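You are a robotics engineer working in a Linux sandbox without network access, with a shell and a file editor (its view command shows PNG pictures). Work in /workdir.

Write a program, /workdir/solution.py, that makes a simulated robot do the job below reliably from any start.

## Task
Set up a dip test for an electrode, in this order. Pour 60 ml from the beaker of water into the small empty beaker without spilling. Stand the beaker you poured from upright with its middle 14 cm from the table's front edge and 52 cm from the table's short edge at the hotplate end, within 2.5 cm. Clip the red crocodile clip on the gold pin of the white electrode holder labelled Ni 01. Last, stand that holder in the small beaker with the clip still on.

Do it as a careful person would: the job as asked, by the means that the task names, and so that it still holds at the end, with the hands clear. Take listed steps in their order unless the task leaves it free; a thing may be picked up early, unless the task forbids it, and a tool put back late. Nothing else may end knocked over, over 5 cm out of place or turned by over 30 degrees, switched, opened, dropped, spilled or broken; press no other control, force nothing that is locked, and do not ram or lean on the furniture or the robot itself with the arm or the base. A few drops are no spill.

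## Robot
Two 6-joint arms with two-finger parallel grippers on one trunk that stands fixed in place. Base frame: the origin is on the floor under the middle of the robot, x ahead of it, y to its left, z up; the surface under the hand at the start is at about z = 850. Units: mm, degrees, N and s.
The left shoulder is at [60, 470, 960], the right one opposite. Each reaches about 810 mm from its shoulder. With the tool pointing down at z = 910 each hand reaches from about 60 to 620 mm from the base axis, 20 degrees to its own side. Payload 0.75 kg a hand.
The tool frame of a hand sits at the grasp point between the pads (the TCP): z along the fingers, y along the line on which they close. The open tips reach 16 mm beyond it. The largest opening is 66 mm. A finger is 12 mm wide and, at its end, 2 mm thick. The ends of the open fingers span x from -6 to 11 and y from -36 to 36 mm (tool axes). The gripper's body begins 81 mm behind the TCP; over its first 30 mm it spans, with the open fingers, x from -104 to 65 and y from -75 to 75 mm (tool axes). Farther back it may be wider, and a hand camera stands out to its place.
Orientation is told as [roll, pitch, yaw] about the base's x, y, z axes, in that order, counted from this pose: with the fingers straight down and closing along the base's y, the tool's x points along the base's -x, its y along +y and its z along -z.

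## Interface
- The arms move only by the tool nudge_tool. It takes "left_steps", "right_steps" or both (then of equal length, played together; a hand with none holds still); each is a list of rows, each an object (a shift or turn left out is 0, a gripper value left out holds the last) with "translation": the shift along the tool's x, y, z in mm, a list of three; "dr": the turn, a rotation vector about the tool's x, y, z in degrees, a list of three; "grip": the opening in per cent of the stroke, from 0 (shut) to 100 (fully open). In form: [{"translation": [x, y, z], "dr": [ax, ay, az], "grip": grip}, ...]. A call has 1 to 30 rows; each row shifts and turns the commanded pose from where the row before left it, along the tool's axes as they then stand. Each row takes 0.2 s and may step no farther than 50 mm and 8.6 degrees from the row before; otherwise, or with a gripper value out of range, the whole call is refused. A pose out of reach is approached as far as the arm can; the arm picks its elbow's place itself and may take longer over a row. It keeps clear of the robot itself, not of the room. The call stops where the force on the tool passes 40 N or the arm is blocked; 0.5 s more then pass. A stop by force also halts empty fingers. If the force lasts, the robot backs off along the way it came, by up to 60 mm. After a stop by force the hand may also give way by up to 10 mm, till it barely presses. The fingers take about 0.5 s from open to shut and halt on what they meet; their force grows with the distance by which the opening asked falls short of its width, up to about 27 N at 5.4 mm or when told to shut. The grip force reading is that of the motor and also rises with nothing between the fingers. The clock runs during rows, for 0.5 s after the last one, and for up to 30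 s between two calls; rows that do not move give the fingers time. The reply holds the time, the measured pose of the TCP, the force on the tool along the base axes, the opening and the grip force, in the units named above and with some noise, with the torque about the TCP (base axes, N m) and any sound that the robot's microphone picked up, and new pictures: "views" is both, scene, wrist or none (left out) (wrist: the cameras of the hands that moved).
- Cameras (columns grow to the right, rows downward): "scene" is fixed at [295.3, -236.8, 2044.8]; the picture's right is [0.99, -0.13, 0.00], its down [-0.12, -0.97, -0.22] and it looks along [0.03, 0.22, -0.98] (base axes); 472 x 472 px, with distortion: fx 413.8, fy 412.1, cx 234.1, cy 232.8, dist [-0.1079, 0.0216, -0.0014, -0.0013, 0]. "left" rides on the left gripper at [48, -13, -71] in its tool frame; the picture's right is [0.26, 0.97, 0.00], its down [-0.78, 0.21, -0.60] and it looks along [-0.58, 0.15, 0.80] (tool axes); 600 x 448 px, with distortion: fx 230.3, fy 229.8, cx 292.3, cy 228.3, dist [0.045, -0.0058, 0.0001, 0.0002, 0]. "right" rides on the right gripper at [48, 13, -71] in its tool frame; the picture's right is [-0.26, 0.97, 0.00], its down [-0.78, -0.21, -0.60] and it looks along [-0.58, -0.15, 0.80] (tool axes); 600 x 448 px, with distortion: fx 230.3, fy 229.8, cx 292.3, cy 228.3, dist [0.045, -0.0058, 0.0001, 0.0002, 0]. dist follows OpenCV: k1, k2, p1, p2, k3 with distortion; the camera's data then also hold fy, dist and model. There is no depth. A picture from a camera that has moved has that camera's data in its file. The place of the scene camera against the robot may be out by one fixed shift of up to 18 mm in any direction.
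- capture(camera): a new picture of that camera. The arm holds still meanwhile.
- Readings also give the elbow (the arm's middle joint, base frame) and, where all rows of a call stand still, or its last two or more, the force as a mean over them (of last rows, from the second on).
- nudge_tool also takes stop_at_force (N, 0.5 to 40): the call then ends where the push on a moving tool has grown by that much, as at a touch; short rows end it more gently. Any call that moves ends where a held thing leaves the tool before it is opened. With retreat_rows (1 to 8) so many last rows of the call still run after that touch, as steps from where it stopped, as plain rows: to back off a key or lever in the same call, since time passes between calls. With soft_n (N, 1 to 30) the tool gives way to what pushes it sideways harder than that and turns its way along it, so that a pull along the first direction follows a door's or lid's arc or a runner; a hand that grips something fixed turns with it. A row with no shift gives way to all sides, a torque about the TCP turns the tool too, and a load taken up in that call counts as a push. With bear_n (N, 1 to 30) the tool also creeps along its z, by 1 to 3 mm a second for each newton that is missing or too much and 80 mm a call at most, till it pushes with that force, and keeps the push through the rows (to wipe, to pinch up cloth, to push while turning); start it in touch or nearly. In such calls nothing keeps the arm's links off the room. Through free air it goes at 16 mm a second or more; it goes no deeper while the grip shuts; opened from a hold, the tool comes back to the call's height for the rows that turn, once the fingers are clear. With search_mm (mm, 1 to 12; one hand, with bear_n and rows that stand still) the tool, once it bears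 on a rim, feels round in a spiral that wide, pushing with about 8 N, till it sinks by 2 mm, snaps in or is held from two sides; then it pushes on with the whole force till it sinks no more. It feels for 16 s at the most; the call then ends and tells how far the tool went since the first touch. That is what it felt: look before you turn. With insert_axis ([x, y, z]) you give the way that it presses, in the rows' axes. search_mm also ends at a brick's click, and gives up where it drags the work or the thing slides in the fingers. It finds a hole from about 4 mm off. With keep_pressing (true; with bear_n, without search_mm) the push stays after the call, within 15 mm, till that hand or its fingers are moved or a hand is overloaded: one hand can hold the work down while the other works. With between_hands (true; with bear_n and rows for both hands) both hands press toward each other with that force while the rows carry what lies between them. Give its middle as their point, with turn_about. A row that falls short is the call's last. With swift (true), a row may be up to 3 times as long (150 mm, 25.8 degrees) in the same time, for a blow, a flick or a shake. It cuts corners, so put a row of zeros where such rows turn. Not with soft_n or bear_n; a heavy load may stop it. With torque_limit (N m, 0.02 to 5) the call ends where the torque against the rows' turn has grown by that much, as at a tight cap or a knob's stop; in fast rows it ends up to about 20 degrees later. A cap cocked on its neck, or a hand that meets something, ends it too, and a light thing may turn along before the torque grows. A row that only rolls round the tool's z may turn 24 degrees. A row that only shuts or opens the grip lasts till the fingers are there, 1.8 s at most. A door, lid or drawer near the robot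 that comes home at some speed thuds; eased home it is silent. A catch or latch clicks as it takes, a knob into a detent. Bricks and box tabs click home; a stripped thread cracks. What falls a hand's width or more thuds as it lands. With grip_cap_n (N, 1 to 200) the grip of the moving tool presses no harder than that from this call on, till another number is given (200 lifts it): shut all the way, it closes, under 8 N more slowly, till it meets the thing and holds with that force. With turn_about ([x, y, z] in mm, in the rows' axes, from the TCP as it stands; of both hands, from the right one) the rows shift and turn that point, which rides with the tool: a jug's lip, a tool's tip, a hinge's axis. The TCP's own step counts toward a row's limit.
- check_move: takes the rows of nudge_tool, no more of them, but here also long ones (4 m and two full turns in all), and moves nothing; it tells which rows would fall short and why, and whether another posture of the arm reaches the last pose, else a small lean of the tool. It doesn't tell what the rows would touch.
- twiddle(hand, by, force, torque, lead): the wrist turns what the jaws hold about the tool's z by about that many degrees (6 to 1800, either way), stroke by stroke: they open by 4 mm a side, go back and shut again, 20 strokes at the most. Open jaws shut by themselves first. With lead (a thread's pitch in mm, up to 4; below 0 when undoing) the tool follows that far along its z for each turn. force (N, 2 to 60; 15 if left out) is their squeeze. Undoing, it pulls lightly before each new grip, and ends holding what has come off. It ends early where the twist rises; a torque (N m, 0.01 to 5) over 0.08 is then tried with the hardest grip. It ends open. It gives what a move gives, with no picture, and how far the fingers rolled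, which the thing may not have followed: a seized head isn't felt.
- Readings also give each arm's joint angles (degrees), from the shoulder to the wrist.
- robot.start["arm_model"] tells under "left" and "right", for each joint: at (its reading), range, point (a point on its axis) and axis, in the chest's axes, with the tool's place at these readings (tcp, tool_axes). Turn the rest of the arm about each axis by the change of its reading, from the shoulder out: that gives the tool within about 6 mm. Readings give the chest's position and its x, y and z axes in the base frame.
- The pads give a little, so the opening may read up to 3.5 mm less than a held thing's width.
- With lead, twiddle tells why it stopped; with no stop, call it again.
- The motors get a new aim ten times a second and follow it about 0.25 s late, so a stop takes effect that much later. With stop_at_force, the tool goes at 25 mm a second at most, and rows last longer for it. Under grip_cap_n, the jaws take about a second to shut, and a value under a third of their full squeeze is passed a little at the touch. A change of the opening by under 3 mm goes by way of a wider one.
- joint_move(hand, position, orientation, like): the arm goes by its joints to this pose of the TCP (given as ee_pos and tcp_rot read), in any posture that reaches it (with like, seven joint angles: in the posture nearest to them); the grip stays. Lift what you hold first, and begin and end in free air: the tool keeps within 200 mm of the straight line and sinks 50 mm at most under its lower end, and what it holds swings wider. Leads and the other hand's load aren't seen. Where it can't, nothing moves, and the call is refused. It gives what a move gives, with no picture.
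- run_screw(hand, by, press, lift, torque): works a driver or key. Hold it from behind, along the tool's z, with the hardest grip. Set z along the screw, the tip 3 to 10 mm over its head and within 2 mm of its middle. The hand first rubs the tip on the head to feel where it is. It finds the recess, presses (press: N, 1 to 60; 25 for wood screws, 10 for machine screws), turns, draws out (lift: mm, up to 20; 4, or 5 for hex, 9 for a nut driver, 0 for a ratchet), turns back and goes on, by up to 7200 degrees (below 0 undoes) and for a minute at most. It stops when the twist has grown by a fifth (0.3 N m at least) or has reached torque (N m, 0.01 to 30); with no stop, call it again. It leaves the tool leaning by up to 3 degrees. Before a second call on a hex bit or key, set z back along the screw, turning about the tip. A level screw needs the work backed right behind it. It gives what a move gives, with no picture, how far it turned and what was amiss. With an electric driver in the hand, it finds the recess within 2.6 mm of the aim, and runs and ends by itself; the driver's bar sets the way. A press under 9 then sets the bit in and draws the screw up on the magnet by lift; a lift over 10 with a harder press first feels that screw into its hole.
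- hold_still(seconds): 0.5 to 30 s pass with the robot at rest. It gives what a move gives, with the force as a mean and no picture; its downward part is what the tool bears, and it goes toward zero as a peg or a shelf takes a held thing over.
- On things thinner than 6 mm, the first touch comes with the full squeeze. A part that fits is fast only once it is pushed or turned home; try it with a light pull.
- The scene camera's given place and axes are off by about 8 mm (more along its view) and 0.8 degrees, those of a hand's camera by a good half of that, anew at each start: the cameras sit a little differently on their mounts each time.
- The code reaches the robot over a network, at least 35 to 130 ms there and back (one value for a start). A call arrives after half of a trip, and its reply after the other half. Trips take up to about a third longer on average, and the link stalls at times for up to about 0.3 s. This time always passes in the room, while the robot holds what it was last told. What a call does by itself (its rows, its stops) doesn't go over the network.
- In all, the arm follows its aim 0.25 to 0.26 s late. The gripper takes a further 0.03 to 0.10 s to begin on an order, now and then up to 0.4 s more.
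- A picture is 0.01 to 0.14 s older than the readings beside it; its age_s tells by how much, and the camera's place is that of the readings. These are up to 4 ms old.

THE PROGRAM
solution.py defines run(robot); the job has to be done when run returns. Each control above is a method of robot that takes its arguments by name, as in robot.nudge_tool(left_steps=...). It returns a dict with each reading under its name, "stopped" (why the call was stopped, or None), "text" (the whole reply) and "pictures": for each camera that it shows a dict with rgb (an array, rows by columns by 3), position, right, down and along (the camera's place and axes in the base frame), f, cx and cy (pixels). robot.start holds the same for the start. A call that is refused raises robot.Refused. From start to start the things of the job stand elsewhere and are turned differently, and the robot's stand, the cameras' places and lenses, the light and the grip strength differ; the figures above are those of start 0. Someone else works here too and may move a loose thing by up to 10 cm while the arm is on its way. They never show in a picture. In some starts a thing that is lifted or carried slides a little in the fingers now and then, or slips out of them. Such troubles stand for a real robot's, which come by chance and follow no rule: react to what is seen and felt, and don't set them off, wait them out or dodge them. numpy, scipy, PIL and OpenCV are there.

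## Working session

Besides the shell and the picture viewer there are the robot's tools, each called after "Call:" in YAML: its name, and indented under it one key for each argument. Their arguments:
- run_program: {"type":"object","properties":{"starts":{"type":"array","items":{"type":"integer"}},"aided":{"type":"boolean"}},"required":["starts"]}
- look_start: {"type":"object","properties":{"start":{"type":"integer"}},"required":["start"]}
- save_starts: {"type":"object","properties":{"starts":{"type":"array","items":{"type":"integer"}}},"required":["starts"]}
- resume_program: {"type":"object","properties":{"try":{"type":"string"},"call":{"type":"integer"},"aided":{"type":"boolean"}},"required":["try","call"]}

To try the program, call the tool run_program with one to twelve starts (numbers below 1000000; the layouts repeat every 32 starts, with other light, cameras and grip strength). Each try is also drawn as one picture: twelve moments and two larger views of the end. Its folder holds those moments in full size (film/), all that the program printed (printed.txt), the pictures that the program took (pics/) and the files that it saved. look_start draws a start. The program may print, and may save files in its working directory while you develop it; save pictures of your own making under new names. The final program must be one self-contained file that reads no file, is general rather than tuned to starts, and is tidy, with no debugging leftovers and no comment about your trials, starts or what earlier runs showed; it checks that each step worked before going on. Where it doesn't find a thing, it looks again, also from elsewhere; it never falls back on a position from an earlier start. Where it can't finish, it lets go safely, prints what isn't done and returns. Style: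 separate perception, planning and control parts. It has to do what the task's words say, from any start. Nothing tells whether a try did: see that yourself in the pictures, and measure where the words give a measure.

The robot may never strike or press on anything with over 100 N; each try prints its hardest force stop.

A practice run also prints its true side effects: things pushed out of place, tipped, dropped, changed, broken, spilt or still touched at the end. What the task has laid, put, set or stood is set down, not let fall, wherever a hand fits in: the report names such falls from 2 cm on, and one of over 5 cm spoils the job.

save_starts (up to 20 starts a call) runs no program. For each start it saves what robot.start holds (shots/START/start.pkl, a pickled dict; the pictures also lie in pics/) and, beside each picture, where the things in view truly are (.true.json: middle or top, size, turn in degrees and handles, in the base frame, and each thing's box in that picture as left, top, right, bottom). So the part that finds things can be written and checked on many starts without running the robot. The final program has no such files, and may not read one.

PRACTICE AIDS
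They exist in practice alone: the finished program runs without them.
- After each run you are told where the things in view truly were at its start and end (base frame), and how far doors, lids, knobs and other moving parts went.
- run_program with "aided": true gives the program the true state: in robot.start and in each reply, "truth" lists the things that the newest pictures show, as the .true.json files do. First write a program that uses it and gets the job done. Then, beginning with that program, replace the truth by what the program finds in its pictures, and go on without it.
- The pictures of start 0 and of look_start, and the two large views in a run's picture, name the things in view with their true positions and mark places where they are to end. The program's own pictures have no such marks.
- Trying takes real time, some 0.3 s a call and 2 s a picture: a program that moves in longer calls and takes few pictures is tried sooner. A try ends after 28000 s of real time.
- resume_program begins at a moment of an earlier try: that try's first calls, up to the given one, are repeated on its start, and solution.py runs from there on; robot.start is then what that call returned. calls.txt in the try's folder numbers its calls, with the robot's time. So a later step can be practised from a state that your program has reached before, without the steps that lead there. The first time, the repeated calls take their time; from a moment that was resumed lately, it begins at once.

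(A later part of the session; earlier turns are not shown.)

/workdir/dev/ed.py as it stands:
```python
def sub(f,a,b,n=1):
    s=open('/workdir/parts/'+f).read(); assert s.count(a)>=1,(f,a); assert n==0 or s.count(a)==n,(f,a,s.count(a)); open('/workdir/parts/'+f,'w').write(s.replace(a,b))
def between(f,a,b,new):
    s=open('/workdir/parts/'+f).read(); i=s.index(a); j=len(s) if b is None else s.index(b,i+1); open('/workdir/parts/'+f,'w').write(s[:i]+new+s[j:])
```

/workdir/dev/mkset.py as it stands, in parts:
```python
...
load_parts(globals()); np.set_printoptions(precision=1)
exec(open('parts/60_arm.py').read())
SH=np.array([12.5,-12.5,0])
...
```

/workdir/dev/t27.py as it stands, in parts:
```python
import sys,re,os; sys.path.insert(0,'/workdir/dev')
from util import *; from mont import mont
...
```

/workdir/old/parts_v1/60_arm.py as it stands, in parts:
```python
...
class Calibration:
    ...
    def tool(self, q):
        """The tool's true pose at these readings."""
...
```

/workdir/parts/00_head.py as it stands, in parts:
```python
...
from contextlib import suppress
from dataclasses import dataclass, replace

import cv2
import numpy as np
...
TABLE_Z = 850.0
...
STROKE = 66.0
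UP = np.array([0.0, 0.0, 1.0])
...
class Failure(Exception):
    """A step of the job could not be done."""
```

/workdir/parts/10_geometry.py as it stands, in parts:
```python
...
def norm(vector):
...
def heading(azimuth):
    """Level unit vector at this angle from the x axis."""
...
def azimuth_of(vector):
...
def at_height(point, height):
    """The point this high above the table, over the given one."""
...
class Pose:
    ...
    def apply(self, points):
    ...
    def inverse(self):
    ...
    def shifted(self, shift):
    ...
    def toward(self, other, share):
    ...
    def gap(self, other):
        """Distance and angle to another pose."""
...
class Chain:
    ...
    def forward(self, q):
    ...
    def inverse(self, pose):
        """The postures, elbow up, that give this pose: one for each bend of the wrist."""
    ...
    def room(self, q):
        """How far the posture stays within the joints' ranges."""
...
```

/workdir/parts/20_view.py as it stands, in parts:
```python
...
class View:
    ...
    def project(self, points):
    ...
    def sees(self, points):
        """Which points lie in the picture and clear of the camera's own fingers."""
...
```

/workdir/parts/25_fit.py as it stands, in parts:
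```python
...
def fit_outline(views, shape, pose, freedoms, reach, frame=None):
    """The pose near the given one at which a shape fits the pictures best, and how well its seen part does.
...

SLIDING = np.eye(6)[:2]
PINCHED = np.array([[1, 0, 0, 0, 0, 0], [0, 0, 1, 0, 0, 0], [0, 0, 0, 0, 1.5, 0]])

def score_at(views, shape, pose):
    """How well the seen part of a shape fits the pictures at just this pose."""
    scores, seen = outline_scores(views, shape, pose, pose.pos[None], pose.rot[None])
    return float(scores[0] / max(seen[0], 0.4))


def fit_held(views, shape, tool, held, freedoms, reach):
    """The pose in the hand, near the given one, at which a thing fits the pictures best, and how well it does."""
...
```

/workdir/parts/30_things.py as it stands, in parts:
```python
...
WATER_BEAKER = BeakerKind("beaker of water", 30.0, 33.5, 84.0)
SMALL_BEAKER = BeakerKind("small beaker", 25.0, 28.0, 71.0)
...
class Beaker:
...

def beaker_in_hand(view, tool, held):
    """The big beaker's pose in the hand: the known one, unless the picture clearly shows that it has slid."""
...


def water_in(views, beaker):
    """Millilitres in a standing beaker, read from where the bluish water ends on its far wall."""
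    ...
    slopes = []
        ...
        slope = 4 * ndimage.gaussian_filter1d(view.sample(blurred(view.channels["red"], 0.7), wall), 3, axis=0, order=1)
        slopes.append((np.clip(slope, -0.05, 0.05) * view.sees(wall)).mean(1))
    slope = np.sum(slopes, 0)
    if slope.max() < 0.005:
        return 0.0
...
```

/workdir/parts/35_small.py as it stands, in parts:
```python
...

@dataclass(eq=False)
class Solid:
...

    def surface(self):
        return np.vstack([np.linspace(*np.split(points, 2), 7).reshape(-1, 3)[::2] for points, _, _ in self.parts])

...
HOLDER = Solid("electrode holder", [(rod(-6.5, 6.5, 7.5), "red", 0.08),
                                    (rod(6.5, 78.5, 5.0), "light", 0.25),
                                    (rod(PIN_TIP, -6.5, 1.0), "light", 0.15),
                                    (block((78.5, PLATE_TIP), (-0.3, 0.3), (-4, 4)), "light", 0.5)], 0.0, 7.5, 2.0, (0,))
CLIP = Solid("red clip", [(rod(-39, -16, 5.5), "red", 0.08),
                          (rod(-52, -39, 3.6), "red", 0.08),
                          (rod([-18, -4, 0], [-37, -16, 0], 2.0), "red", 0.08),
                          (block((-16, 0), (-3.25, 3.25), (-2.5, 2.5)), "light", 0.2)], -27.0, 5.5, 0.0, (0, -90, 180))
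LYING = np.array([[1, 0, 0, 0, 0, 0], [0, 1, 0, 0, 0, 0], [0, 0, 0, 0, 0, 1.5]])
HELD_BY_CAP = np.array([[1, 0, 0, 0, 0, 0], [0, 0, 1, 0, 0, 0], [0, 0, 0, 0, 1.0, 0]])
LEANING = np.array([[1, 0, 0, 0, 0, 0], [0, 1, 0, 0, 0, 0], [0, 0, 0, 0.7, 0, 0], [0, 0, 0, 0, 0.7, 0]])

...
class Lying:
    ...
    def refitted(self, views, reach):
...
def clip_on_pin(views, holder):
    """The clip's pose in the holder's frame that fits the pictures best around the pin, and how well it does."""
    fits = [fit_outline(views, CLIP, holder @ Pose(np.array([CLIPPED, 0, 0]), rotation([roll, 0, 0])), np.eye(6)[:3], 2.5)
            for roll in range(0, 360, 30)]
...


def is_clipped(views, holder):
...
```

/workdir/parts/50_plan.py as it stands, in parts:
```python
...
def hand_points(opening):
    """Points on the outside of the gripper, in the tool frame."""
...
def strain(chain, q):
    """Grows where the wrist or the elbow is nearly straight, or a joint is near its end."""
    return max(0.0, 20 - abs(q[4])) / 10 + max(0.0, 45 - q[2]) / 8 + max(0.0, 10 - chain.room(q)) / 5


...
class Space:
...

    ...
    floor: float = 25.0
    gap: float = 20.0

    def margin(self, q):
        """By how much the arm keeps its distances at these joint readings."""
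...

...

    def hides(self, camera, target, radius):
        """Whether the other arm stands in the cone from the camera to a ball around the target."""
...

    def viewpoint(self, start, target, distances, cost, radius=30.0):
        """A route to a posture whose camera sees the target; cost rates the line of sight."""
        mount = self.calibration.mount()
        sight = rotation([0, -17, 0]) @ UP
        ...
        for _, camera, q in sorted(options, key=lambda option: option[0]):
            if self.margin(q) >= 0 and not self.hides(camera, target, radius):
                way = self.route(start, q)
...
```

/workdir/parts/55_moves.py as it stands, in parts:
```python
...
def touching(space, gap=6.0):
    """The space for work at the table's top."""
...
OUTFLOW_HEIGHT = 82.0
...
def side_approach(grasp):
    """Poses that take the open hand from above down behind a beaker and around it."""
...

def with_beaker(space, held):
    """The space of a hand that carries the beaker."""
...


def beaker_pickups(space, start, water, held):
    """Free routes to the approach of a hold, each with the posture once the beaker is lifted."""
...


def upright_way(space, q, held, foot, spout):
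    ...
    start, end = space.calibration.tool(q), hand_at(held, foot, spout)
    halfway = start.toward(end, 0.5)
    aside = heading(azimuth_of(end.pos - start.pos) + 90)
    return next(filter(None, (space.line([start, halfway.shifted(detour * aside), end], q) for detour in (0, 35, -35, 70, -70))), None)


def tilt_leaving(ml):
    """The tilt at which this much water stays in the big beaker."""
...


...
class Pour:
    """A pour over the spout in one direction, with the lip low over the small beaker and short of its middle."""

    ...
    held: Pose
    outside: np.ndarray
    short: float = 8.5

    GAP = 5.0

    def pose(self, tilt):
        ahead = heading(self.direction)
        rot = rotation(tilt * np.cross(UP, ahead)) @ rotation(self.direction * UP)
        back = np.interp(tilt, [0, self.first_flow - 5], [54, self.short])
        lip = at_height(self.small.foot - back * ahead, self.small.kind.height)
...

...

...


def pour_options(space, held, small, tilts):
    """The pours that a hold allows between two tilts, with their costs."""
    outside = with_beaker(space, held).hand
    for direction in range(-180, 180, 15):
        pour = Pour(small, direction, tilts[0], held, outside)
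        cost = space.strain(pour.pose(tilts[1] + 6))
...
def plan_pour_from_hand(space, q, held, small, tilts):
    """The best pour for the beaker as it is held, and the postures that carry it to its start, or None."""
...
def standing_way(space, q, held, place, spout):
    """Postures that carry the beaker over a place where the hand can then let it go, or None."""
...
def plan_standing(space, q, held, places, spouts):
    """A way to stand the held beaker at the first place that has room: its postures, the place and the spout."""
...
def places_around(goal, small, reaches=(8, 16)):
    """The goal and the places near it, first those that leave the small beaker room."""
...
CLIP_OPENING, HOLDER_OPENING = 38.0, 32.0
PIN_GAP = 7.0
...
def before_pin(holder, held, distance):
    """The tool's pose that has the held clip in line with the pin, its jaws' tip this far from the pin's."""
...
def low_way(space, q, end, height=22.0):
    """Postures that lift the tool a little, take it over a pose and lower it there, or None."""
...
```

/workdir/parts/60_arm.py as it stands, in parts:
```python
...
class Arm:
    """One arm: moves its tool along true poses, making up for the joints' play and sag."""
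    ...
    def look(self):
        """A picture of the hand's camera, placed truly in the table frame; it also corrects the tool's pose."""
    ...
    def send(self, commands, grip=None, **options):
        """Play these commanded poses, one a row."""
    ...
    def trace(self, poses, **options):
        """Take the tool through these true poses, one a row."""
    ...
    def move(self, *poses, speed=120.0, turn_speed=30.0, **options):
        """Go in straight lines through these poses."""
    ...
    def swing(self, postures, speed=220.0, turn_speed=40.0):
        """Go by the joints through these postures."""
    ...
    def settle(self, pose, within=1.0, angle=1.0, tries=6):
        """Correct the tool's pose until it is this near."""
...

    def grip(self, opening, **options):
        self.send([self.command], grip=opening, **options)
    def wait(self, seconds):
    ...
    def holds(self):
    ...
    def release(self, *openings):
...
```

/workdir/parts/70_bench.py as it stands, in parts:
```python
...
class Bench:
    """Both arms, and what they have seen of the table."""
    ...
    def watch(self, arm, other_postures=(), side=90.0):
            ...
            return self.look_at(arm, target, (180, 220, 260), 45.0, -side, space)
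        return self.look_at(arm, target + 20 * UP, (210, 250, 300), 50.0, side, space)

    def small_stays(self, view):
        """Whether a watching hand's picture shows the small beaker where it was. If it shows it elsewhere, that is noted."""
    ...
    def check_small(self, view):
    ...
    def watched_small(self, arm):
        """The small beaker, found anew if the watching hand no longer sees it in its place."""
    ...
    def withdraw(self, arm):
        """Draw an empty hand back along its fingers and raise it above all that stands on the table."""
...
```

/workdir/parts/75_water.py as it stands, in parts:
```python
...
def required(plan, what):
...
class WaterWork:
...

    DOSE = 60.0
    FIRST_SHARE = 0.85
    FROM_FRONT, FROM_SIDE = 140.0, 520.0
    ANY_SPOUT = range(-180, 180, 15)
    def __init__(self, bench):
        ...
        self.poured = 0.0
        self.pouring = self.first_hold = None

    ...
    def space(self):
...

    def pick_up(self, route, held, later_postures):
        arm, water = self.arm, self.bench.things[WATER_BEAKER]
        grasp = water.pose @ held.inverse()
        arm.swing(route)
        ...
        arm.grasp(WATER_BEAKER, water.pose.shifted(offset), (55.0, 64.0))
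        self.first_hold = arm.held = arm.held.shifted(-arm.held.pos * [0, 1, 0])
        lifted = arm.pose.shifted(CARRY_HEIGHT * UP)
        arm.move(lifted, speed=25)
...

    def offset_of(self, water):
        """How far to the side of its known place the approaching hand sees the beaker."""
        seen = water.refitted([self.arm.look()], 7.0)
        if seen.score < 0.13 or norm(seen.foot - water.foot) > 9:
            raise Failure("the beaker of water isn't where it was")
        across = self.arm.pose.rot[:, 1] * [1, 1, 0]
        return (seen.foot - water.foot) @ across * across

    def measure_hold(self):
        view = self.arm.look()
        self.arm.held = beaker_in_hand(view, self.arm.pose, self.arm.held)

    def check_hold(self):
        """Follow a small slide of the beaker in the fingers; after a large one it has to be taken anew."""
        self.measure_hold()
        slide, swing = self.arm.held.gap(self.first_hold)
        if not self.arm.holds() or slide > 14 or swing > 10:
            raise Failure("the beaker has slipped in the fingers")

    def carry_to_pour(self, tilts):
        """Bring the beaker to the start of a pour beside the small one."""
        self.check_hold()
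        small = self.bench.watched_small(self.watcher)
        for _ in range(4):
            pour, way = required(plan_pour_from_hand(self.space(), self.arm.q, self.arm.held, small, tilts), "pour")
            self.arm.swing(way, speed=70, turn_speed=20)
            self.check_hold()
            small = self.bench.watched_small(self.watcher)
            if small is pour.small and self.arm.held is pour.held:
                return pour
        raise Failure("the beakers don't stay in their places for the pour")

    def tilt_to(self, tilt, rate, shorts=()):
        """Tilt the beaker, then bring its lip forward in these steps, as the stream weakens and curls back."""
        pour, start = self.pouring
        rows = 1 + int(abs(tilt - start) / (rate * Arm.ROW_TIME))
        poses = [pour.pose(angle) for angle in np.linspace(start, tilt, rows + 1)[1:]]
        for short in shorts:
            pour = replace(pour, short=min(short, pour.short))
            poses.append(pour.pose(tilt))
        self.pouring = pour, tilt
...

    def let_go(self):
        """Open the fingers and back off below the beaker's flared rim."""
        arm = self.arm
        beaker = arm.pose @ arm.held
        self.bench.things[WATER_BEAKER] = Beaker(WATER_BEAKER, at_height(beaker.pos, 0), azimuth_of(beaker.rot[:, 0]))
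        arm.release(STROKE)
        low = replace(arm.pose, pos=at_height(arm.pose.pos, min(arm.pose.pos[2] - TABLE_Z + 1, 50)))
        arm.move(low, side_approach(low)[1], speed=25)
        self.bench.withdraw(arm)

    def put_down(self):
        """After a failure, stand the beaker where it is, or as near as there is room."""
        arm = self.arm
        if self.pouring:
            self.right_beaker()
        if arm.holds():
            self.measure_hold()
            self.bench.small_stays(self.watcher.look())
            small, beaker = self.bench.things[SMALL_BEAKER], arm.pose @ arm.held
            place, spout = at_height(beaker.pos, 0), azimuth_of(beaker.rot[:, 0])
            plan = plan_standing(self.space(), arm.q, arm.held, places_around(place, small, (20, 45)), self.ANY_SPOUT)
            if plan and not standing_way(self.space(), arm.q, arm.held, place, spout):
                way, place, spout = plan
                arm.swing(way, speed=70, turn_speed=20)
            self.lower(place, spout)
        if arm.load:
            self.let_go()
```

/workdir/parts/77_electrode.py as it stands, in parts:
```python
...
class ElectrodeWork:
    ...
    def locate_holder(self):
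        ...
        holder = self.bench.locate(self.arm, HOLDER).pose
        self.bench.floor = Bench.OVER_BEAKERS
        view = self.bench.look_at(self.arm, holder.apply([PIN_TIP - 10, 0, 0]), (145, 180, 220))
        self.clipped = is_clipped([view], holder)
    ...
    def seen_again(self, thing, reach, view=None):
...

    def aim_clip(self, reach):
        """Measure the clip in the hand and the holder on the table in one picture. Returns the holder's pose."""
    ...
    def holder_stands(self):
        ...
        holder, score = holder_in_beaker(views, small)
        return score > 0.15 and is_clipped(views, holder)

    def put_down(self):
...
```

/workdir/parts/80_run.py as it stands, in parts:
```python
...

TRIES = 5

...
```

```bash
cd /workdir && cp -r parts /tmp/parts_025 && cat > /tmp/edit1.py <<'E'
import sys; sys.path.insert(0,'/workdir/dev')
from ed import *
# ---- fitting
between('25_fit.py','SLIDING = np.eye','def score_at','''SLIDING, SHIFTING = np.eye(6)[:2], np.eye(6)[:3]


''')
between('25_fit.py','def fit_held',None,'''def hold_seen(views, shape, tool, held, turn, reach):
    """A pinched thing's pose in the hand, and how well it fits: the known pose, unless one near it fits clearly better.

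    For each mm that it may slide, it may turn by this angle about the line on which the fingers close."""
    _, known = fit_outline(views, shape, tool @ held, SHIFTING, 1.5, tool)
    pose, score = fit_outline(views, shape, tool @ held, np.diag([1, 0.5, 1, 0, turn, 0])[[0, 1, 2, 4]], reach, tool)
    return (tool.inverse() @ pose, score) if score > known + 0.03 else (held, known)
''')
between('30_things.py','def beaker_in_hand','def water_in','')
sub('30_things.py','''        slopes.append((np.clip(slope, -0.05, 0.05) * view.sees(wall)).mean(1))
    slope = np.sum(slopes, 0)
    if slope.max() < 0.005:''','''        slopes.append(np.sort(slope * view.sees(wall))[:, 6:-9].mean(1))
    slope = np.mean(slopes, 0)
    if slope.max() < 0.0045:''')
sub('35_small.py','HELD_BY_CAP = np.array([[1, 0, 0, 0, 0, 0], [0, 0, 1, 0, 0, 0], [0, 0, 0, 0, 1.0, 0]])\n','')
sub('35_small.py','np.eye(6)[:3], 2.5)','SHIFTING, 2.5)')
sub('35_small.py','''    def surface(self):
        return np.vstack([np.linspace(*np.split''','''    def hide(self, view, pose):
        """Leave out the part of a picture that the thing covers."""
        for points, _, _ in self.parts:
            cv2.fillConvexPoly(view.free, cv2.convexHull(np.round(view.project(pose.apply(points))).astype(np.int32)), 0)

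    def surface(self):
        return np.vstack([np.linspace(*np.split''')
# ---- planning
sub('00_head.py','from dataclasses import dataclass, replace\n','from dataclasses import dataclass, replace\nfrom functools import cached_property\n')
sub('50_plan.py','max(0.0, 45 - q[2]) / 8','max(0.0, 50 - q[2]) / 8')
sub('50_plan.py','    gap: float = 20.0\n','    gap: float = 20.0\n    sight: float = 0.95\n')
between('50_plan.py','    def hides','        mount = self','''    def hides(self, camera, target):
        """Whether the other arm stands in the cone from the camera to a ball around the target, up to its share `sight`."""
        shares = np.linspace(0.1, self.sight, 12)
        return bool((self.other_arm.query(camera + shares[:, None] * (target - camera))[0] < 10 + 30 * shares).any())

    def viewpoint(self, start, target, distances, cost):
        """A route to a posture whose camera sees the target; cost rates the line of sight."""
''')
sub('50_plan.py','self.hides(camera, target, radius)','self.hides(camera, target)')
between('55_moves.py','def with_beaker','def beaker_pickups','''def hand_and_beaker(held):
    return np.vstack([hand_points(2 * WATER_BEAKER.radius), held.apply(WATER_BEAKER.surface())])


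def with_beaker(space, held):
    """The space of a hand that carries the beaker."""
    others = [beaker for beaker in space.beakers if beaker.kind is not WATER_BEAKER]
    return replace(space, hand=hand_and_beaker(held), beakers=others, floor=12.0, gap=4.0)


''')
sub('55_moves.py','''    halfway = start.toward(end, 0.5)
''','''    start = start.shifted(max(0.0, end.pos[2] - start.pos[2]) * UP)
    halfway = start.toward(end, 0.5)
''')
between('55_moves.py','def tilt_leaving','@dataclass','''def staying_at(tilts):
    """How much water can stay in the big beaker at these tilts."""
    bore = WATER_BEAKER.bore
    across = np.linspace(-bore, bore, 101)
    depths = OUTFLOW_HEIGHT - WATER_BEAKER.FLOOR - np.multiply.outer(np.tan(np.radians(tilts)), bore - across)
    return np.maximum(depths, 0) @ (2 * np.sqrt(bore ** 2 - across ** 2)) * (across[1] - across[0]) / 1000


def tilt_leaving(ml):
    """The tilt at which this much water stays in the big beaker."""
    tilts = np.arange(0.0, 85.0, 0.5)
    return float(np.interp(-ml, -staying_at(tilts), tilts))


''')
sub('55_moves.py','''    outside: np.ndarray
    short: float = 8.5

    GAP = 5.0
''','''    short: float = 8.5

    GAP = 5.0

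    @cached_property
    def outside(self):
        return hand_and_beaker(self.held)
''')
sub('55_moves.py','    outside = with_beaker(space, held).hand\n','')
sub('55_moves.py','Pour(small, direction, tilts[0], held, outside)','Pour(small, direction, tilts[0], held)')
# ---- the arm
sub('60_arm.py','''    def grip(self, opening, **options):''','''    def touch_down(self, depth):
        """Go straight down in short steps until the tool no longer follows, by this depth at most; then ease off."""
        start, play = self.pose, self.play.copy()
        for down in np.arange(4.0, depth, 4.0):
            before = self.pose.pos[2]
            self.trace([start.shifted(-down * UP)])
            self.play = play.copy()
            if before - self.pose.pos[2] < 1.0 and self.pose.pos[2] - start.pos[2] + down > 5.5:
                break
        self.aim = self.q - self.play.mean(1)
        self.send([self.chain.forward(self.aim)])

    def grip(self, opening, **options):''')
sub('70_bench.py','(210, 250, 300), 50.0, side, space)','(210, 250, 300, 350), 50.0, side, replace(space, sight=0.75))')
# ---- the water
f='75_water.py'
sub(f,'''    DOSE = 60.0
    FIRST_SHARE = 0.85
''','''    DOSE, HELD_BACK = 60.0, 13.0
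''')
sub(f,'self.pouring = self.first_hold = None','self.hold = self.pouring = None')
sub(f,'''        self.first_hold = arm.held = arm.held.shifted(-arm.held.pos * [0, 1, 0])
''','''        self.hold, arm.held = arm.held.shifted(-arm.held.pos * [0, 1, 0]), held
''')
sub(f,'''    def pick_up(self, route, held, later_postures):
''','''    def pick_up(self, route, held, later_postures):
        """Take the beaker from the side and lift it a little. It is carried by the planned hold and poured by the measured one."""
''')
between(f,'    def offset_of','    def let_go','''    def offset_of(self, water):
        """How far to the side of its known place the approaching hand sees the beaker, or else the watching one."""
        for arm in (self.arm, self.watcher):
            seen = water.refitted([arm.look()], 7.0)
            if seen.score > 0.15 and norm(seen.foot - water.foot) < 9:
                across = self.arm.pose.rot[:, 1] * [1, 1, 0]
                return (seen.foot - water.foot) @ across * across
        raise Failure("the beaker of water isn't where it was")

    def check_hold(self):
        """Follow a small slide of the beaker in the fingers; after a large one it has to be taken anew."""
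        views = [self.arm.look(), self.watcher.look()]
        self.hold, score = hold_seen(views, WATER_BEAKER, self.arm.pose, self.hold, 1.5, 5.0)
        slide, turn = self.hold.gap(self.arm.held)
        if score < 0.19 or slide > 14 or turn > 12 or not self.arm.holds():
            raise Failure("the beaker has slipped in the fingers")

    def carry_to_pour(self, tilts):
        """Bring the beaker to the start of a pour beside the small one."""
        self.check_hold()
        small = self.bench.watched_small(self.watcher)
        for _ in range(3):
            pour, way = required(plan_pour_from_hand(self.space(), self.arm.q, self.arm.held, small, tilts), "pour")
            self.arm.swing(way, speed=70, turn_speed=20)
            small = self.bench.watched_small(self.watcher)
            if small is pour.small:
                return pour
        raise Failure("the small beaker doesn't stay in its place")

    @property
    def tilt(self):
        """How far the held beaker leans toward the small one."""
        axis = (self.arm.pose @ self.pouring.held).rot[:, 2]
        return math.degrees(math.atan2(axis @ heading(self.pouring.direction), axis[2]))

    def tilt_to(self, tilt, rate, shorts=()):
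        """Tilt the beaker, then bring its lip forward in these steps, as the stream weakens and curls back."""
        rows = 1 + int(abs(tilt - self.tilt) / (rate * Arm.ROW_TIME))
        poses = [self.pouring.pose(angle) for angle in np.linspace(self.tilt, tilt, rows + 1)[1:]]
        for short in shorts:
            self.pouring = replace(self.pouring, short=min(short, self.pouring.short))
            poses.append(self.pouring.pose(tilt))
        self.arm.trace(poses)

    def follow_hold(self):
        """Keep the lip in its place if the beaker has slid."""
        self.check_hold()
        if self.hold is not self.pouring.held:
            self.pouring = replace(self.pouring, held=self.hold)
            self.arm.move(self.pouring.pose(self.tilt), speed=15, turn_speed=8)

    def tip(self, pour, staying):
        """Pour most of the dose briskly, then read the level in the small beaker and add what it lacks."""
        self.pouring = pour
        self.follow_hold()
        self.tilt_to(pour.first_flow - 8, 10.0)
        self.follow_hold()
        self.arm.settle(self.pouring.pose(pour.first_flow - 8), 1.5, 0.7)
        self.arm.wait(1.5)
        self.bench.check_small(self.watcher.look())
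        for aim in (max(self.DOSE - self.HELD_BACK, self.poured + 2), self.DOSE, self.DOSE, self.DOSE):
            lacking, self.poured = aim - self.poured, aim
            self.tilt_to(tilt_leaving(staying - lacking), 13.0, (7.0, 4.0, 1.0))
            self.arm.wait(2.5)
            self.poured = self.level_near(aim)
            if self.poured > self.DOSE - 3:
                self.right_beaker()
                return
            self.follow_hold()
            staying = staying_at(self.tilt)
        raise Failure("too little water has flowed")

    def level_near(self, expected):
        """Millilitres in the small beaker as the watching hand sees them."""
        views = [self.watcher.look(), self.watcher.look()]
        self.bench.check_small(views[-1])
        level = water_in(views, self.pouring.small)
        if abs(level - expected) > 22:
            raise Failure("the level in the small beaker can't be read from there")
        return level

    def right_beaker(self):
        """Bring the tilted beaker upright again."""
        self.arm.move(*[pose.shifted(5 * UP) for pose in self.pouring.poses(self.tilt, 0)[1:]], speed=70, turn_speed=25)
        self.pouring = None

    def set_down(self, places, spouts):
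        way, _, _ = required(plan_standing(self.space(), self.arm.q, self.arm.held, places, spouts), "stand the beaker")
        self.arm.swing(way, speed=70, turn_speed=20)
        self.let_go()

''')
between(f,'    def let_go',None,'''    def let_go(self):
        """Lower the beaker until it stands, open the fingers and back off below its flared rim."""
        arm = self.arm
        if arm.holds():
            arm.touch_down((arm.pose @ arm.held).pos[2] - TABLE_Z + 16)
        beaker = arm.pose @ arm.held
        self.bench.things[WATER_BEAKER] = Beaker(WATER_BEAKER, at_height(beaker.pos, 0), azimuth_of(beaker.rot[:, 0]))
        arm.release(STROKE)
        low = replace(arm.pose, pos=at_height(arm.pose.pos, min(arm.pose.pos[2] - TABLE_Z + 1, 50)))
        arm.move(low, side_approach(low)[1], speed=25)
        self.bench.withdraw(arm)

    def put_down(self):
        """After a failure, stand the beaker where it is, or as near as there is room."""
        arm = self.arm
        if self.pouring:
            self.right_beaker()
        if arm.holds():
            self.bench.small_stays(self.watcher.look())
            small, beaker = self.bench.things[SMALL_BEAKER], arm.pose @ arm.held
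            place, spout = at_height(beaker.pos, 0), azimuth_of(beaker.rot[:, 0])
            plan = plan_standing(self.space(), arm.q, arm.held, places_around(place, small, (20, 45)), self.ANY_SPOUT)
            if plan and not standing_way(self.space(), arm.q, arm.held, place, spout):
                arm.swing(plan[0], speed=70, turn_speed=20)
        if arm.load:
            self.let_go()
''')
# ---- the electrode
f='77_electrode.py'
sub(f,'        self.bench.floor = Bench.OVER_BEAKERS\n','')
between(f,'    def aim_clip','    def dip','''    def aim_clip(self, clip_reach, holder_reach):
        """Measure the clip in the hand and the holder on the table in one picture. Returns the holder's pose."""
        arm = self.arm
        view = arm.look()
        clip, score = fit_outline([view], CLIP, arm.pose @ arm.held, LYING, clip_reach, Pose(arm.pose.pos, np.eye(3)))
        if score < 0.2 or not arm.holds():
            raise Failure("the clip has slipped in the fingers")
        arm.held = arm.pose.inverse() @ clip
        CLIP.hide(view, clip)
        return self.seen_again(self.bench.things[HOLDER], holder_reach, view).pose

    def push_on(self):
        """Take the clip to the pin and push it on until it snaps."""
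        arm = self.arm
        low = replace(touching(self.space()), hand=hand_points(CLIP_OPENING - 8))
        ready = before_pin(self.bench.things[HOLDER].pose, arm.held, PIN_GAP + 4)
        arm.swing(required(low_way(low, arm.q, ready.shifted(8 * UP), 14.0), "take the clip to the pin"), speed=60, turn_speed=25)
        for _ in range(3):
            for reaches in ((12.0, 6.0), (2.5, 2.5), (2.0, 2.0)):
                holder = self.aim_clip(*reaches)
                arm.move(before_pin(holder, arm.held, PIN_GAP), speed=25, turn_speed=15)
                arm.settle(before_pin(holder, arm.held, PIN_GAP), 0.5, 0.7, tries=8)
            arm.heard = ""
            for depth in (6.0, 13.0, 16.0):
                arm.move(before_pin(holder, arm.held, -depth), speed=8)
                if "snap" in arm.heard:
                    return
            arm.move(before_pin(holder, arm.held, PIN_GAP), speed=12)
        raise Failure("the clip doesn't take on the pin")

''')
sub(f,'''        arm.look()
        watched = self.watcher.look()
        self.bench.check_small(watched)
        held, score = fit_held([watched], HOLDER, arm.pose, arm.held, HELD_BY_CAP, 14.0)
        if score < 0.15 or not arm.holds():''','''        views = [arm.look(), self.watcher.look()]
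        self.bench.check_small(views[1])
        held, score = hold_seen(views, HOLDER, arm.pose, arm.held, 1.0, 9.0)
        if score < 0.12 or not arm.holds():''')
sub(f,'''        return score > 0.15 and is_clipped(views, holder)
''','''        if score < 0.13:
            bench.floor = Bench.OVER_BEAKERS
            return False
        if not is_clipped(views, holder):
            raise Failure("the clip isn't on the standing holder's pin")
        return True
''')
sub('80_run.py','TRIES = 5','TRIES = 6')
E
python /tmp/edit1.py && grep -h -A1 "in beaker" runs/02[05]*/log.txt | grep -v "^--" | paste - - | cut -c1-190 | sed 's/  */ /g' | grep -v nowhere; cat dev/t13.py; awk -F'[][]' '$2>=124 && $2<=160' runs/025_start112/log.txt | grep -v "^ " | cut -c1-170
```

```text
[256] in beaker 1.3s 0.20 err [ 0.4 -0.3 0.7] tilt 29.9/30 az 98/-156.0	[256] clip on pin 0.5s 0.26 [-14.1 -1.1 1. ]
[245] in beaker 1.7s 0.19 err [ 0.3 0.3 -0.3] tilt 25.4/23 az 87/-177.0	[245] clip on pin 0.6s 0.28 [-15.6 0.4 1.8]
[243] in beaker 1.7s 0.15 err [ 0.8 2.6 -1. ] tilt 22.3/18 az 85/153.0	[243] clip on pin 0.6s 0.30 [-16.1 0.4 3.6]
[272] in beaker 1.6s 0.18 err [0.2 0.4 0.6] tilt 30.4/30 az 90/168.0	[272] clip on pin 0.6s 0.26 [-14.6 -0.6 0.1]
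[242] in beaker 1.6s 0.19 err [0.5 0.4 0.5] tilt 25.5/24 az 86/-160.0	[242] clip on pin 0.5s 0.30 [-15.1 -0.4 1.8]
[248] in beaker 1.6s 0.17 err [ 1. -0.1 -0.4] tilt 31.0/30 az 99/159.0	[248] clip on pin 0.6s 0.28 [-16.1 -2.4 1.6]
[196] in beaker 1.6s 0.19 err [ 0.9 1.5 -1.4] tilt 31.7/30 az 90/-159.0	[196] clip on pin 0.6s 0.27 [-16. -0.1 2.5]
[240] in beaker 1.6s 0.19 err [0.6 0.1 0.6] tilt 30.5/30 az 86/-164.0	[240] clip on pin 0.5s 0.24 [-14.2 0.7 0. ]
exec(open('dev/t12.py').read().split("if __name__")[0])
tilts=(tilt_leaving(150),tilt_leaving(90)); rng=np.random.default_rng(int(sys.argv[1])); MOVE=len(sys.argv)==3
for s in list(range(int(sys.argv[1])%2,32,2))*(3 if MOVE else 1) if len(sys.argv)<4 else [4,13]:
    water,small,goal,e=scene(s); t0=time.time(); txt=''
    holder=HOLDER.lying(e+[66-32.5,-170,0],0); clip=CLIP.lying(e+[146-5.5,-251-1,0],90)
    while MOVE:
        s2=replace(small,foot=small.foot+rng.uniform(50,100)*heading(rng.uniform(0,360))); w2=water
        if rng.random()<.3: s2,w2=small,replace(water,foot=water.foot+rng.uniform(50,100)*heading(rng.uniform(0,360)))
        if norm(s2.foot-w2.foot)>85 and s2.distance(holder.apply(HOLDER.surface()))>15 and s2.distance(clip.apply(CLIP.surface()))>15 and min(s2.foot[0],w2.foot[0])>e[0]-134+50 and norm(s2.foot-goal)>70: small,water=s2,w2; break
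    for k in range(3):
        sp=space(L,[water,small],e,floor=95)
        P=plan_pour(sp,L.q,water,small,tilts)
        if P: break
        T=plan_turn(sp,L.q,water,small,goal,tilts)
        if T is None: txt+=' NOTURN'; break
        txt+=' turn %d->%d moved %d'%(water.spout,T[3],norm(T[2]-water.foot)); water=replace(water,spout=T[3],foot=T[2])
    if P is None: txt+=' NO POUR %s %s'%(water.foot,small.foot)
    else:
        route,pour,way=P; hi=pour.held.inverse(); way=np.array(way)
        q0=nearest(L.calibration.postures(pour.pose(0)),way[-20])
        S=plan_standing(sp,q0,pour.held,places_around(goal,small),range(-180,180,15))
        txt+=' aside %d dir %d stand %s'%(-azimuth_of(hi.rot[:,2]),pour.direction,S and len(S[0]))
    t1=time.time()
    sp=space(R,[replace(water,foot=goal),small],e,floor=85)
    C=plan_clipping(sp,R.q,clip,holder); H=plan_holder(sp,R.q,holder,small); M=''
    if not(C and H):
        M=plan_room(sp,R.q,holder,clip,small,lambda h:plan_clipping(sp,R.q,clip,h) and plan_holder(sp,R.q,h,small)); M='NO ROOM %s'%small.foot if M is None else ('room',(M[2].pos-M[1].pos)[:2],holder.local(M[1].pos))
    if not MOVE or 'NO' in txt+str(M) or 'None' in txt: print(s,'%.1fs'%(t1-t0),txt,'| %.1fs'%(time.time()-t1),(small.foot-holder.pos)[:2],'clip',C and C[1],'holder',H and H[1:3],M)
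[124] grasped red clip 20.9 [-21.2   7.2  28.9]
[126]   held clip_on/push_on/aim_clip v48 holes 56 0.16>0.27 by [ 0.4 -0.7  0. ] [-0.   0.  -0.6] 
[126]   refit push_on/aim_clip/seen_again v48 holes 56 0.27 by [ 1.5 -1.5] err [ 1.  -1.9  0.4] tilt 88.0/88 az -0/-90.0
[132]   held clip_on/push_on/aim_clip v49 holes 47 0.27>0.26 by [0.1 0.1 0. ] [ 0.  -0.   0.2] 
[132]   refit push_on/aim_clip/seen_again v49 holes 47 0.33 by [-1.1  0. ] err [-0.1 -2.   0.4] tilt 88.0/88 az -0/-90.0
[142]   held clip_on/push_on/aim_clip v50 holes 50 0.27>0.27 by [ 0.  -0.1  0. ] [ 0. -0.  0.] 
[142]   refit push_on/aim_clip/seen_again v50 holes 50 0.33 by [-0.2 -0. ] err [-0.3 -1.9  0.4] tilt 88.0/88 az -0/-90.0
[153]   refit clip_on/push_on/seen_again v51 holes 38 0.33 by [13.6  3. ] err [-3.7 -1.5  0.4] tilt 88.0/88 az -1/-89.0
[155]   refit clip_on/push_on/seen_again v52 holes 41 0.35 by [0.6 0.1] err [-3.1 -2.1  0.4] tilt 88.0/88 az -1/-89.0
[157]   held clip_on/push_on/aim_clip v53 holes 40 0.27>0.27 by [-0.2 -0.4 -0. ] [-0.  -0.   0.7] 
[157]   refit push_on/aim_clip/seen_again v53 holes 40 0.36 by [ 0.5 -0.2] err [-2.6 -2.4  0.4] tilt 88.0/88 az -1/-89.0
[159]   held clip_on/push_on/aim_clip v54 holes 40 0.26>0.26 by [0. 0. 0.] [0. 0. 0.] 
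[159]   refit push_on/aim_clip/seen_again v54 holes 40 0.36 by [ 0.2 -0.2] err [-2.3 -2.4  0.4] tilt 88.0/88 az -0/-89.0
```

```bash
cd /workdir && ls && wc -l parts/* && cat build.sh && cat dev/log.py && cat dev/dev_common.py
```

```text
__pycache__
build.sh
dev
old
parts
pics
runs
shots
solution.py
start0
view
    34 parts/00_head.py
   209 parts/10_geometry.py
   236 parts/20_view.py
    87 parts/25_fit.py
   157 parts/30_things.py
   138 parts/35_small.py
   121 parts/50_plan.py
   359 parts/55_moves.py
   240 parts/60_arm.py
   193 parts/70_bench.py
   207 parts/75_water.py
   199 parts/77_electrode.py
    48 parts/80_run.py
  2228 total
#!/bin/bash
cd /workdir
if [ "$1" = final ]; then cat parts/*.py > solution.py; else cat parts/*.py dev/dev_common.py dev/log.py $@ > solution.py; fi
python -m py_compile solution.py && wc -l solution.py
# ---------------- dev logging
import sys as _sys
_run=run
NAMES={'beaker of water':'rinse beaker','small beaker':'small beaker','electrode holder':'electrode holder','red clip':'red crocodile clip'}
SH=np.array([12.5,-11.8,0])
RB=None
def caller(n=2):
    out=[]; f=_sys._getframe(n)
    while f and len(out)<3:
        if not f.f_code.co_name.startswith(('<','_')): out.append(f.f_code.co_name)
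        f=f.f_back
    return '/'.join(out[::-1])
def mid(kind,pose):
    return pose.apply([0,0,kind.height/2] if isinstance(kind,BeakerKind) else [32.5,0,0] if kind is HOLDER else [-26,-5.5,0])
def vs(kind,pose):
    t=RB.truth.get(NAMES[kind.name])
    if not t: return 'at %s'%pose.pos
    ax=pose.rot[:,2] if isinstance(kind,BeakerKind) else pose.rot[:,0]
    return 'err %s tilt %.1f/%s az %.0f/%s'%(mid(kind,pose)-RB.at(NAMES[kind.name]),math.degrees(math.acos(abs(ax[2]))),t['tilt'],azimuth_of(pose.rot[:,0]),t['yaw'])
LOG=open('log.txt','w')
def say(*a): _print('[%d]'%RB.n,*a,file=LOG,flush=True)
import builtins; _print=builtins.print
def print(*a): _print(*a); say('>>>',*a)
def wrap_method(cls,name,after):
    f=getattr(cls,name)
    def _g(self,*a,**k):
        r=f(self,*a,**k); after(self,r,*a,**k); return r
    setattr(cls,name,_g)
def wrap_function(name,after):
    f=globals()[name]
    def _g(*a,**k):
        import time; t=time.process_time(); r=f(*a,**k); after(r,time.process_time()-t,*a,**k); return r
    globals()[name]=_g
def _kept(arm,v):
    v.tool=arm.pose; v.anchored=len(v.holes)>0
    keep(v,arm.side[0]+':'+caller(3),truth={k:dict(t) for k,t in RB.truth.items()},n=RB.n,held=None if arm.held is None else (arm.held.pos.copy(),arm.held.rot.copy()),opening=arm.opening,holes=len(v.holes),left=arm.calibration.leftover.copy())
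wrap_method(Arm,'look',_kept)
wrap_method(Arm,'calibrate',lambda arm,views,s:([_kept(arm,v) for v in views],say(arm.side,'calibrated',arm.calibration.values,arm.calibration.base_shift,[len(v.holes) for v in views])))
def _surveyed(b,r):
    global SH
    SH=SH+whole_steps(b.left.calibration.base_shift-SH) if not RB.truth else SH+whole_steps(b.things[WATER_BEAKER].foot-RB.at('rinse beaker'))
    say('edges',b.front,b.side,'SH',SH,b.right.calibration.base_shift)
    for k,t in b.things.items(): say('   ',k.name,'%.2f'%t.score,vs(k,t.pose))
wrap_method(Bench,'survey',_surveyed)
wrap_method(Bench,'locate',lambda b,t,arm,k:say('located',arm.side,k.name,'%.2f'%t.score,vs(k,t.pose),'ml %.1f'%t.ml if isinstance(t,Beaker) else ''))
def _refit(t,r,views,reach):
    c=caller(3)
    if len(views)==1 and 'candidates' not in c: say('  refit',c,'v%d'%(len(VIEWS)-1),'holes',len(views[0].holes),'%.2f'%r.score,'by',(r.pose.pos-t.pose.pos)[:2],vs(r.kind,r.pose))
wrap_method(Beaker,'refitted',_refit); wrap_method(Lying,'refitted',_refit)
wrap_method(Arm,'grasp',lambda arm,r,k,p,w:say('grasped',k.name,arm.opening,arm.held.pos))
wrap_function('fit_held',lambda r,t,views,k,tool,held,fr,reach:k is not WATER_BEAKER and say('  held',caller(3),'v%d'%(len(VIEWS)-1),'holes',len(views[0].holes),'%.2f>%.2f'%(score_at(views,k,tool@held),r[1]),'by',(r[0].pos-held.pos),rotation_vector(r[0].rot@held.rot.T),'\n          old',vs(k,tool@held),'new',vs(k,tool@r[0])))
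wrap_function('beaker_in_hand',lambda r,t,v,tool,held:say('  hold',caller(3),'v%d'%(len(VIEWS)-1),'holes',len(v.holes),'%.2f'%score_at([v],WATER_BEAKER,tool@held),vs(WATER_BEAKER,tool@held),'' if r is held else 'SLID %.2f %s'%(score_at([v],WATER_BEAKER,tool@r),vs(WATER_BEAKER,tool@r))))
wrap_function('clip_on_pin',lambda r,t,views,h:say('  clip on pin %.1fs'%t,'%.2f'%r[1],r[0].pos))
wrap_function('holder_in_beaker',lambda r,t,views,s:say('  in beaker %.1fs'%t,'%.2f'%r[1],vs(HOLDER,r[0])))
wrap_function('water_in',lambda r,t,views,b:say('  water',b.kind.name,'v%d'%(len(VIEWS)-1),'%.1f'%r,'tilt',RB.truth.get('rinse beaker',{}).get('tilt')))
wrap_function('with_spout',lambda r,t,views,b:say('  spout %.0f lead %.3f'%(r[0].spout,r[1])))
for _n in ('plan_pour','plan_pour_from_hand','plan_turn','plan_room','plan_clipping','plan_holder','plan_dip'):
    wrap_function(_n,lambda r,t,*a,_n=_n,**k:caller(3).count('plan')==0 and 'suits' not in caller(3) and say(_n,'%.1fs'%t,'NONE' if r is None else [('dir',x.direction,'hold',x.held.inverse().pos[2].round(),round(azimuth_of(x.held.inverse().rot[:,2]))) if isinstance(x,Pour) else x for x in r if isinstance(x,(Pour,int,float))]))
def run(robot):
    global RB
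    RB=Spy(robot)
    try: _run(RB)
    finally: dumpviews(); print('calls',RB.n,'views',len(VIEWS))
import pickle
np.set_printoptions(precision=1,suppress=True,linewidth=170)
SH=np.array([12.5,-12.5,0])
def pack(d):
    d=dict(d); d['pictures']={k:dict(p,rgb=cv2.imencode('.png',p['rgb'])[1]) for k,p in (d.get('pictures') or {}).items()}; return d
def unpack(d):
    d=dict(d); d['pictures']={k:dict(p,rgb=cv2.imdecode(p['rgb'],1)) for k,p in d['pictures'].items()}; return d
REC=[]
REPLAY=None
class Spy:
    """dev: remembers the newest truth, records and replays"""
    def __init__(s,robot):
        s.r=robot; s.Refused=robot.Refused; s.truth={}; s.n=0; s.old=[]
        if REPLAY: s.old=pickle.load(open(f'/workdir/runs/{REPLAY[0]}/rec.pkl','rb'))[:REPLAY[1]+1]
        s.start=unpack(s.old[0][1]) if s.old else robot.start
        REC.append(('start',pack(s.start))); s.note(s.start)
    def note(s,d):
        for t in d.get('truth') or []:
            if t['name']=='electrode holder' and t['centre'][0]>700: continue
            s.truth[t['name']]=t
    def __getattr__(s,k):
        def f(**kw):
            s.n+=1
            if s.n<len(s.old):
                assert s.old[s.n][0]==k,(s.n,k,s.old[s.n][0]); d=unpack(s.old[s.n][1])
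                if s.n==len(s.old)-1: print('------ live from here')
            else: d=getattr(s.r,k)(**kw)
            REC.append((k,pack(d))); s.note(d)
            if d.get('stopped') or 'heard' in d.get('text',''): print('  !!',s.n,d.get('stopped'),d.get('heard'),[l for l in d['text'].split('\n') if 'heard' in l])
            return d
        return f
    def at(s,name): return np.array(s.truth[name]['centre'])+SH
VIEWS=[]
def keep(v,tag,**k):
    ok,b=cv2.imencode('.png',v.rgb)
    VIEWS.append(dict(tag=tag,png=b,pos=v.pose.pos,rot=v.pose.rot,focal=v.focal,centre=v.centre,dist=v.dist,free=np.packbits(v.free),tool=(v.tool.pos,v.tool.rot) if hasattr(v,'tool') else None,anchored=getattr(v,'anchored',None),**k)); return v
def dumpviews(): pickle.dump(VIEWS,open('views.pkl','wb')); pickle.dump(REC,open('rec.pkl','wb'))
```

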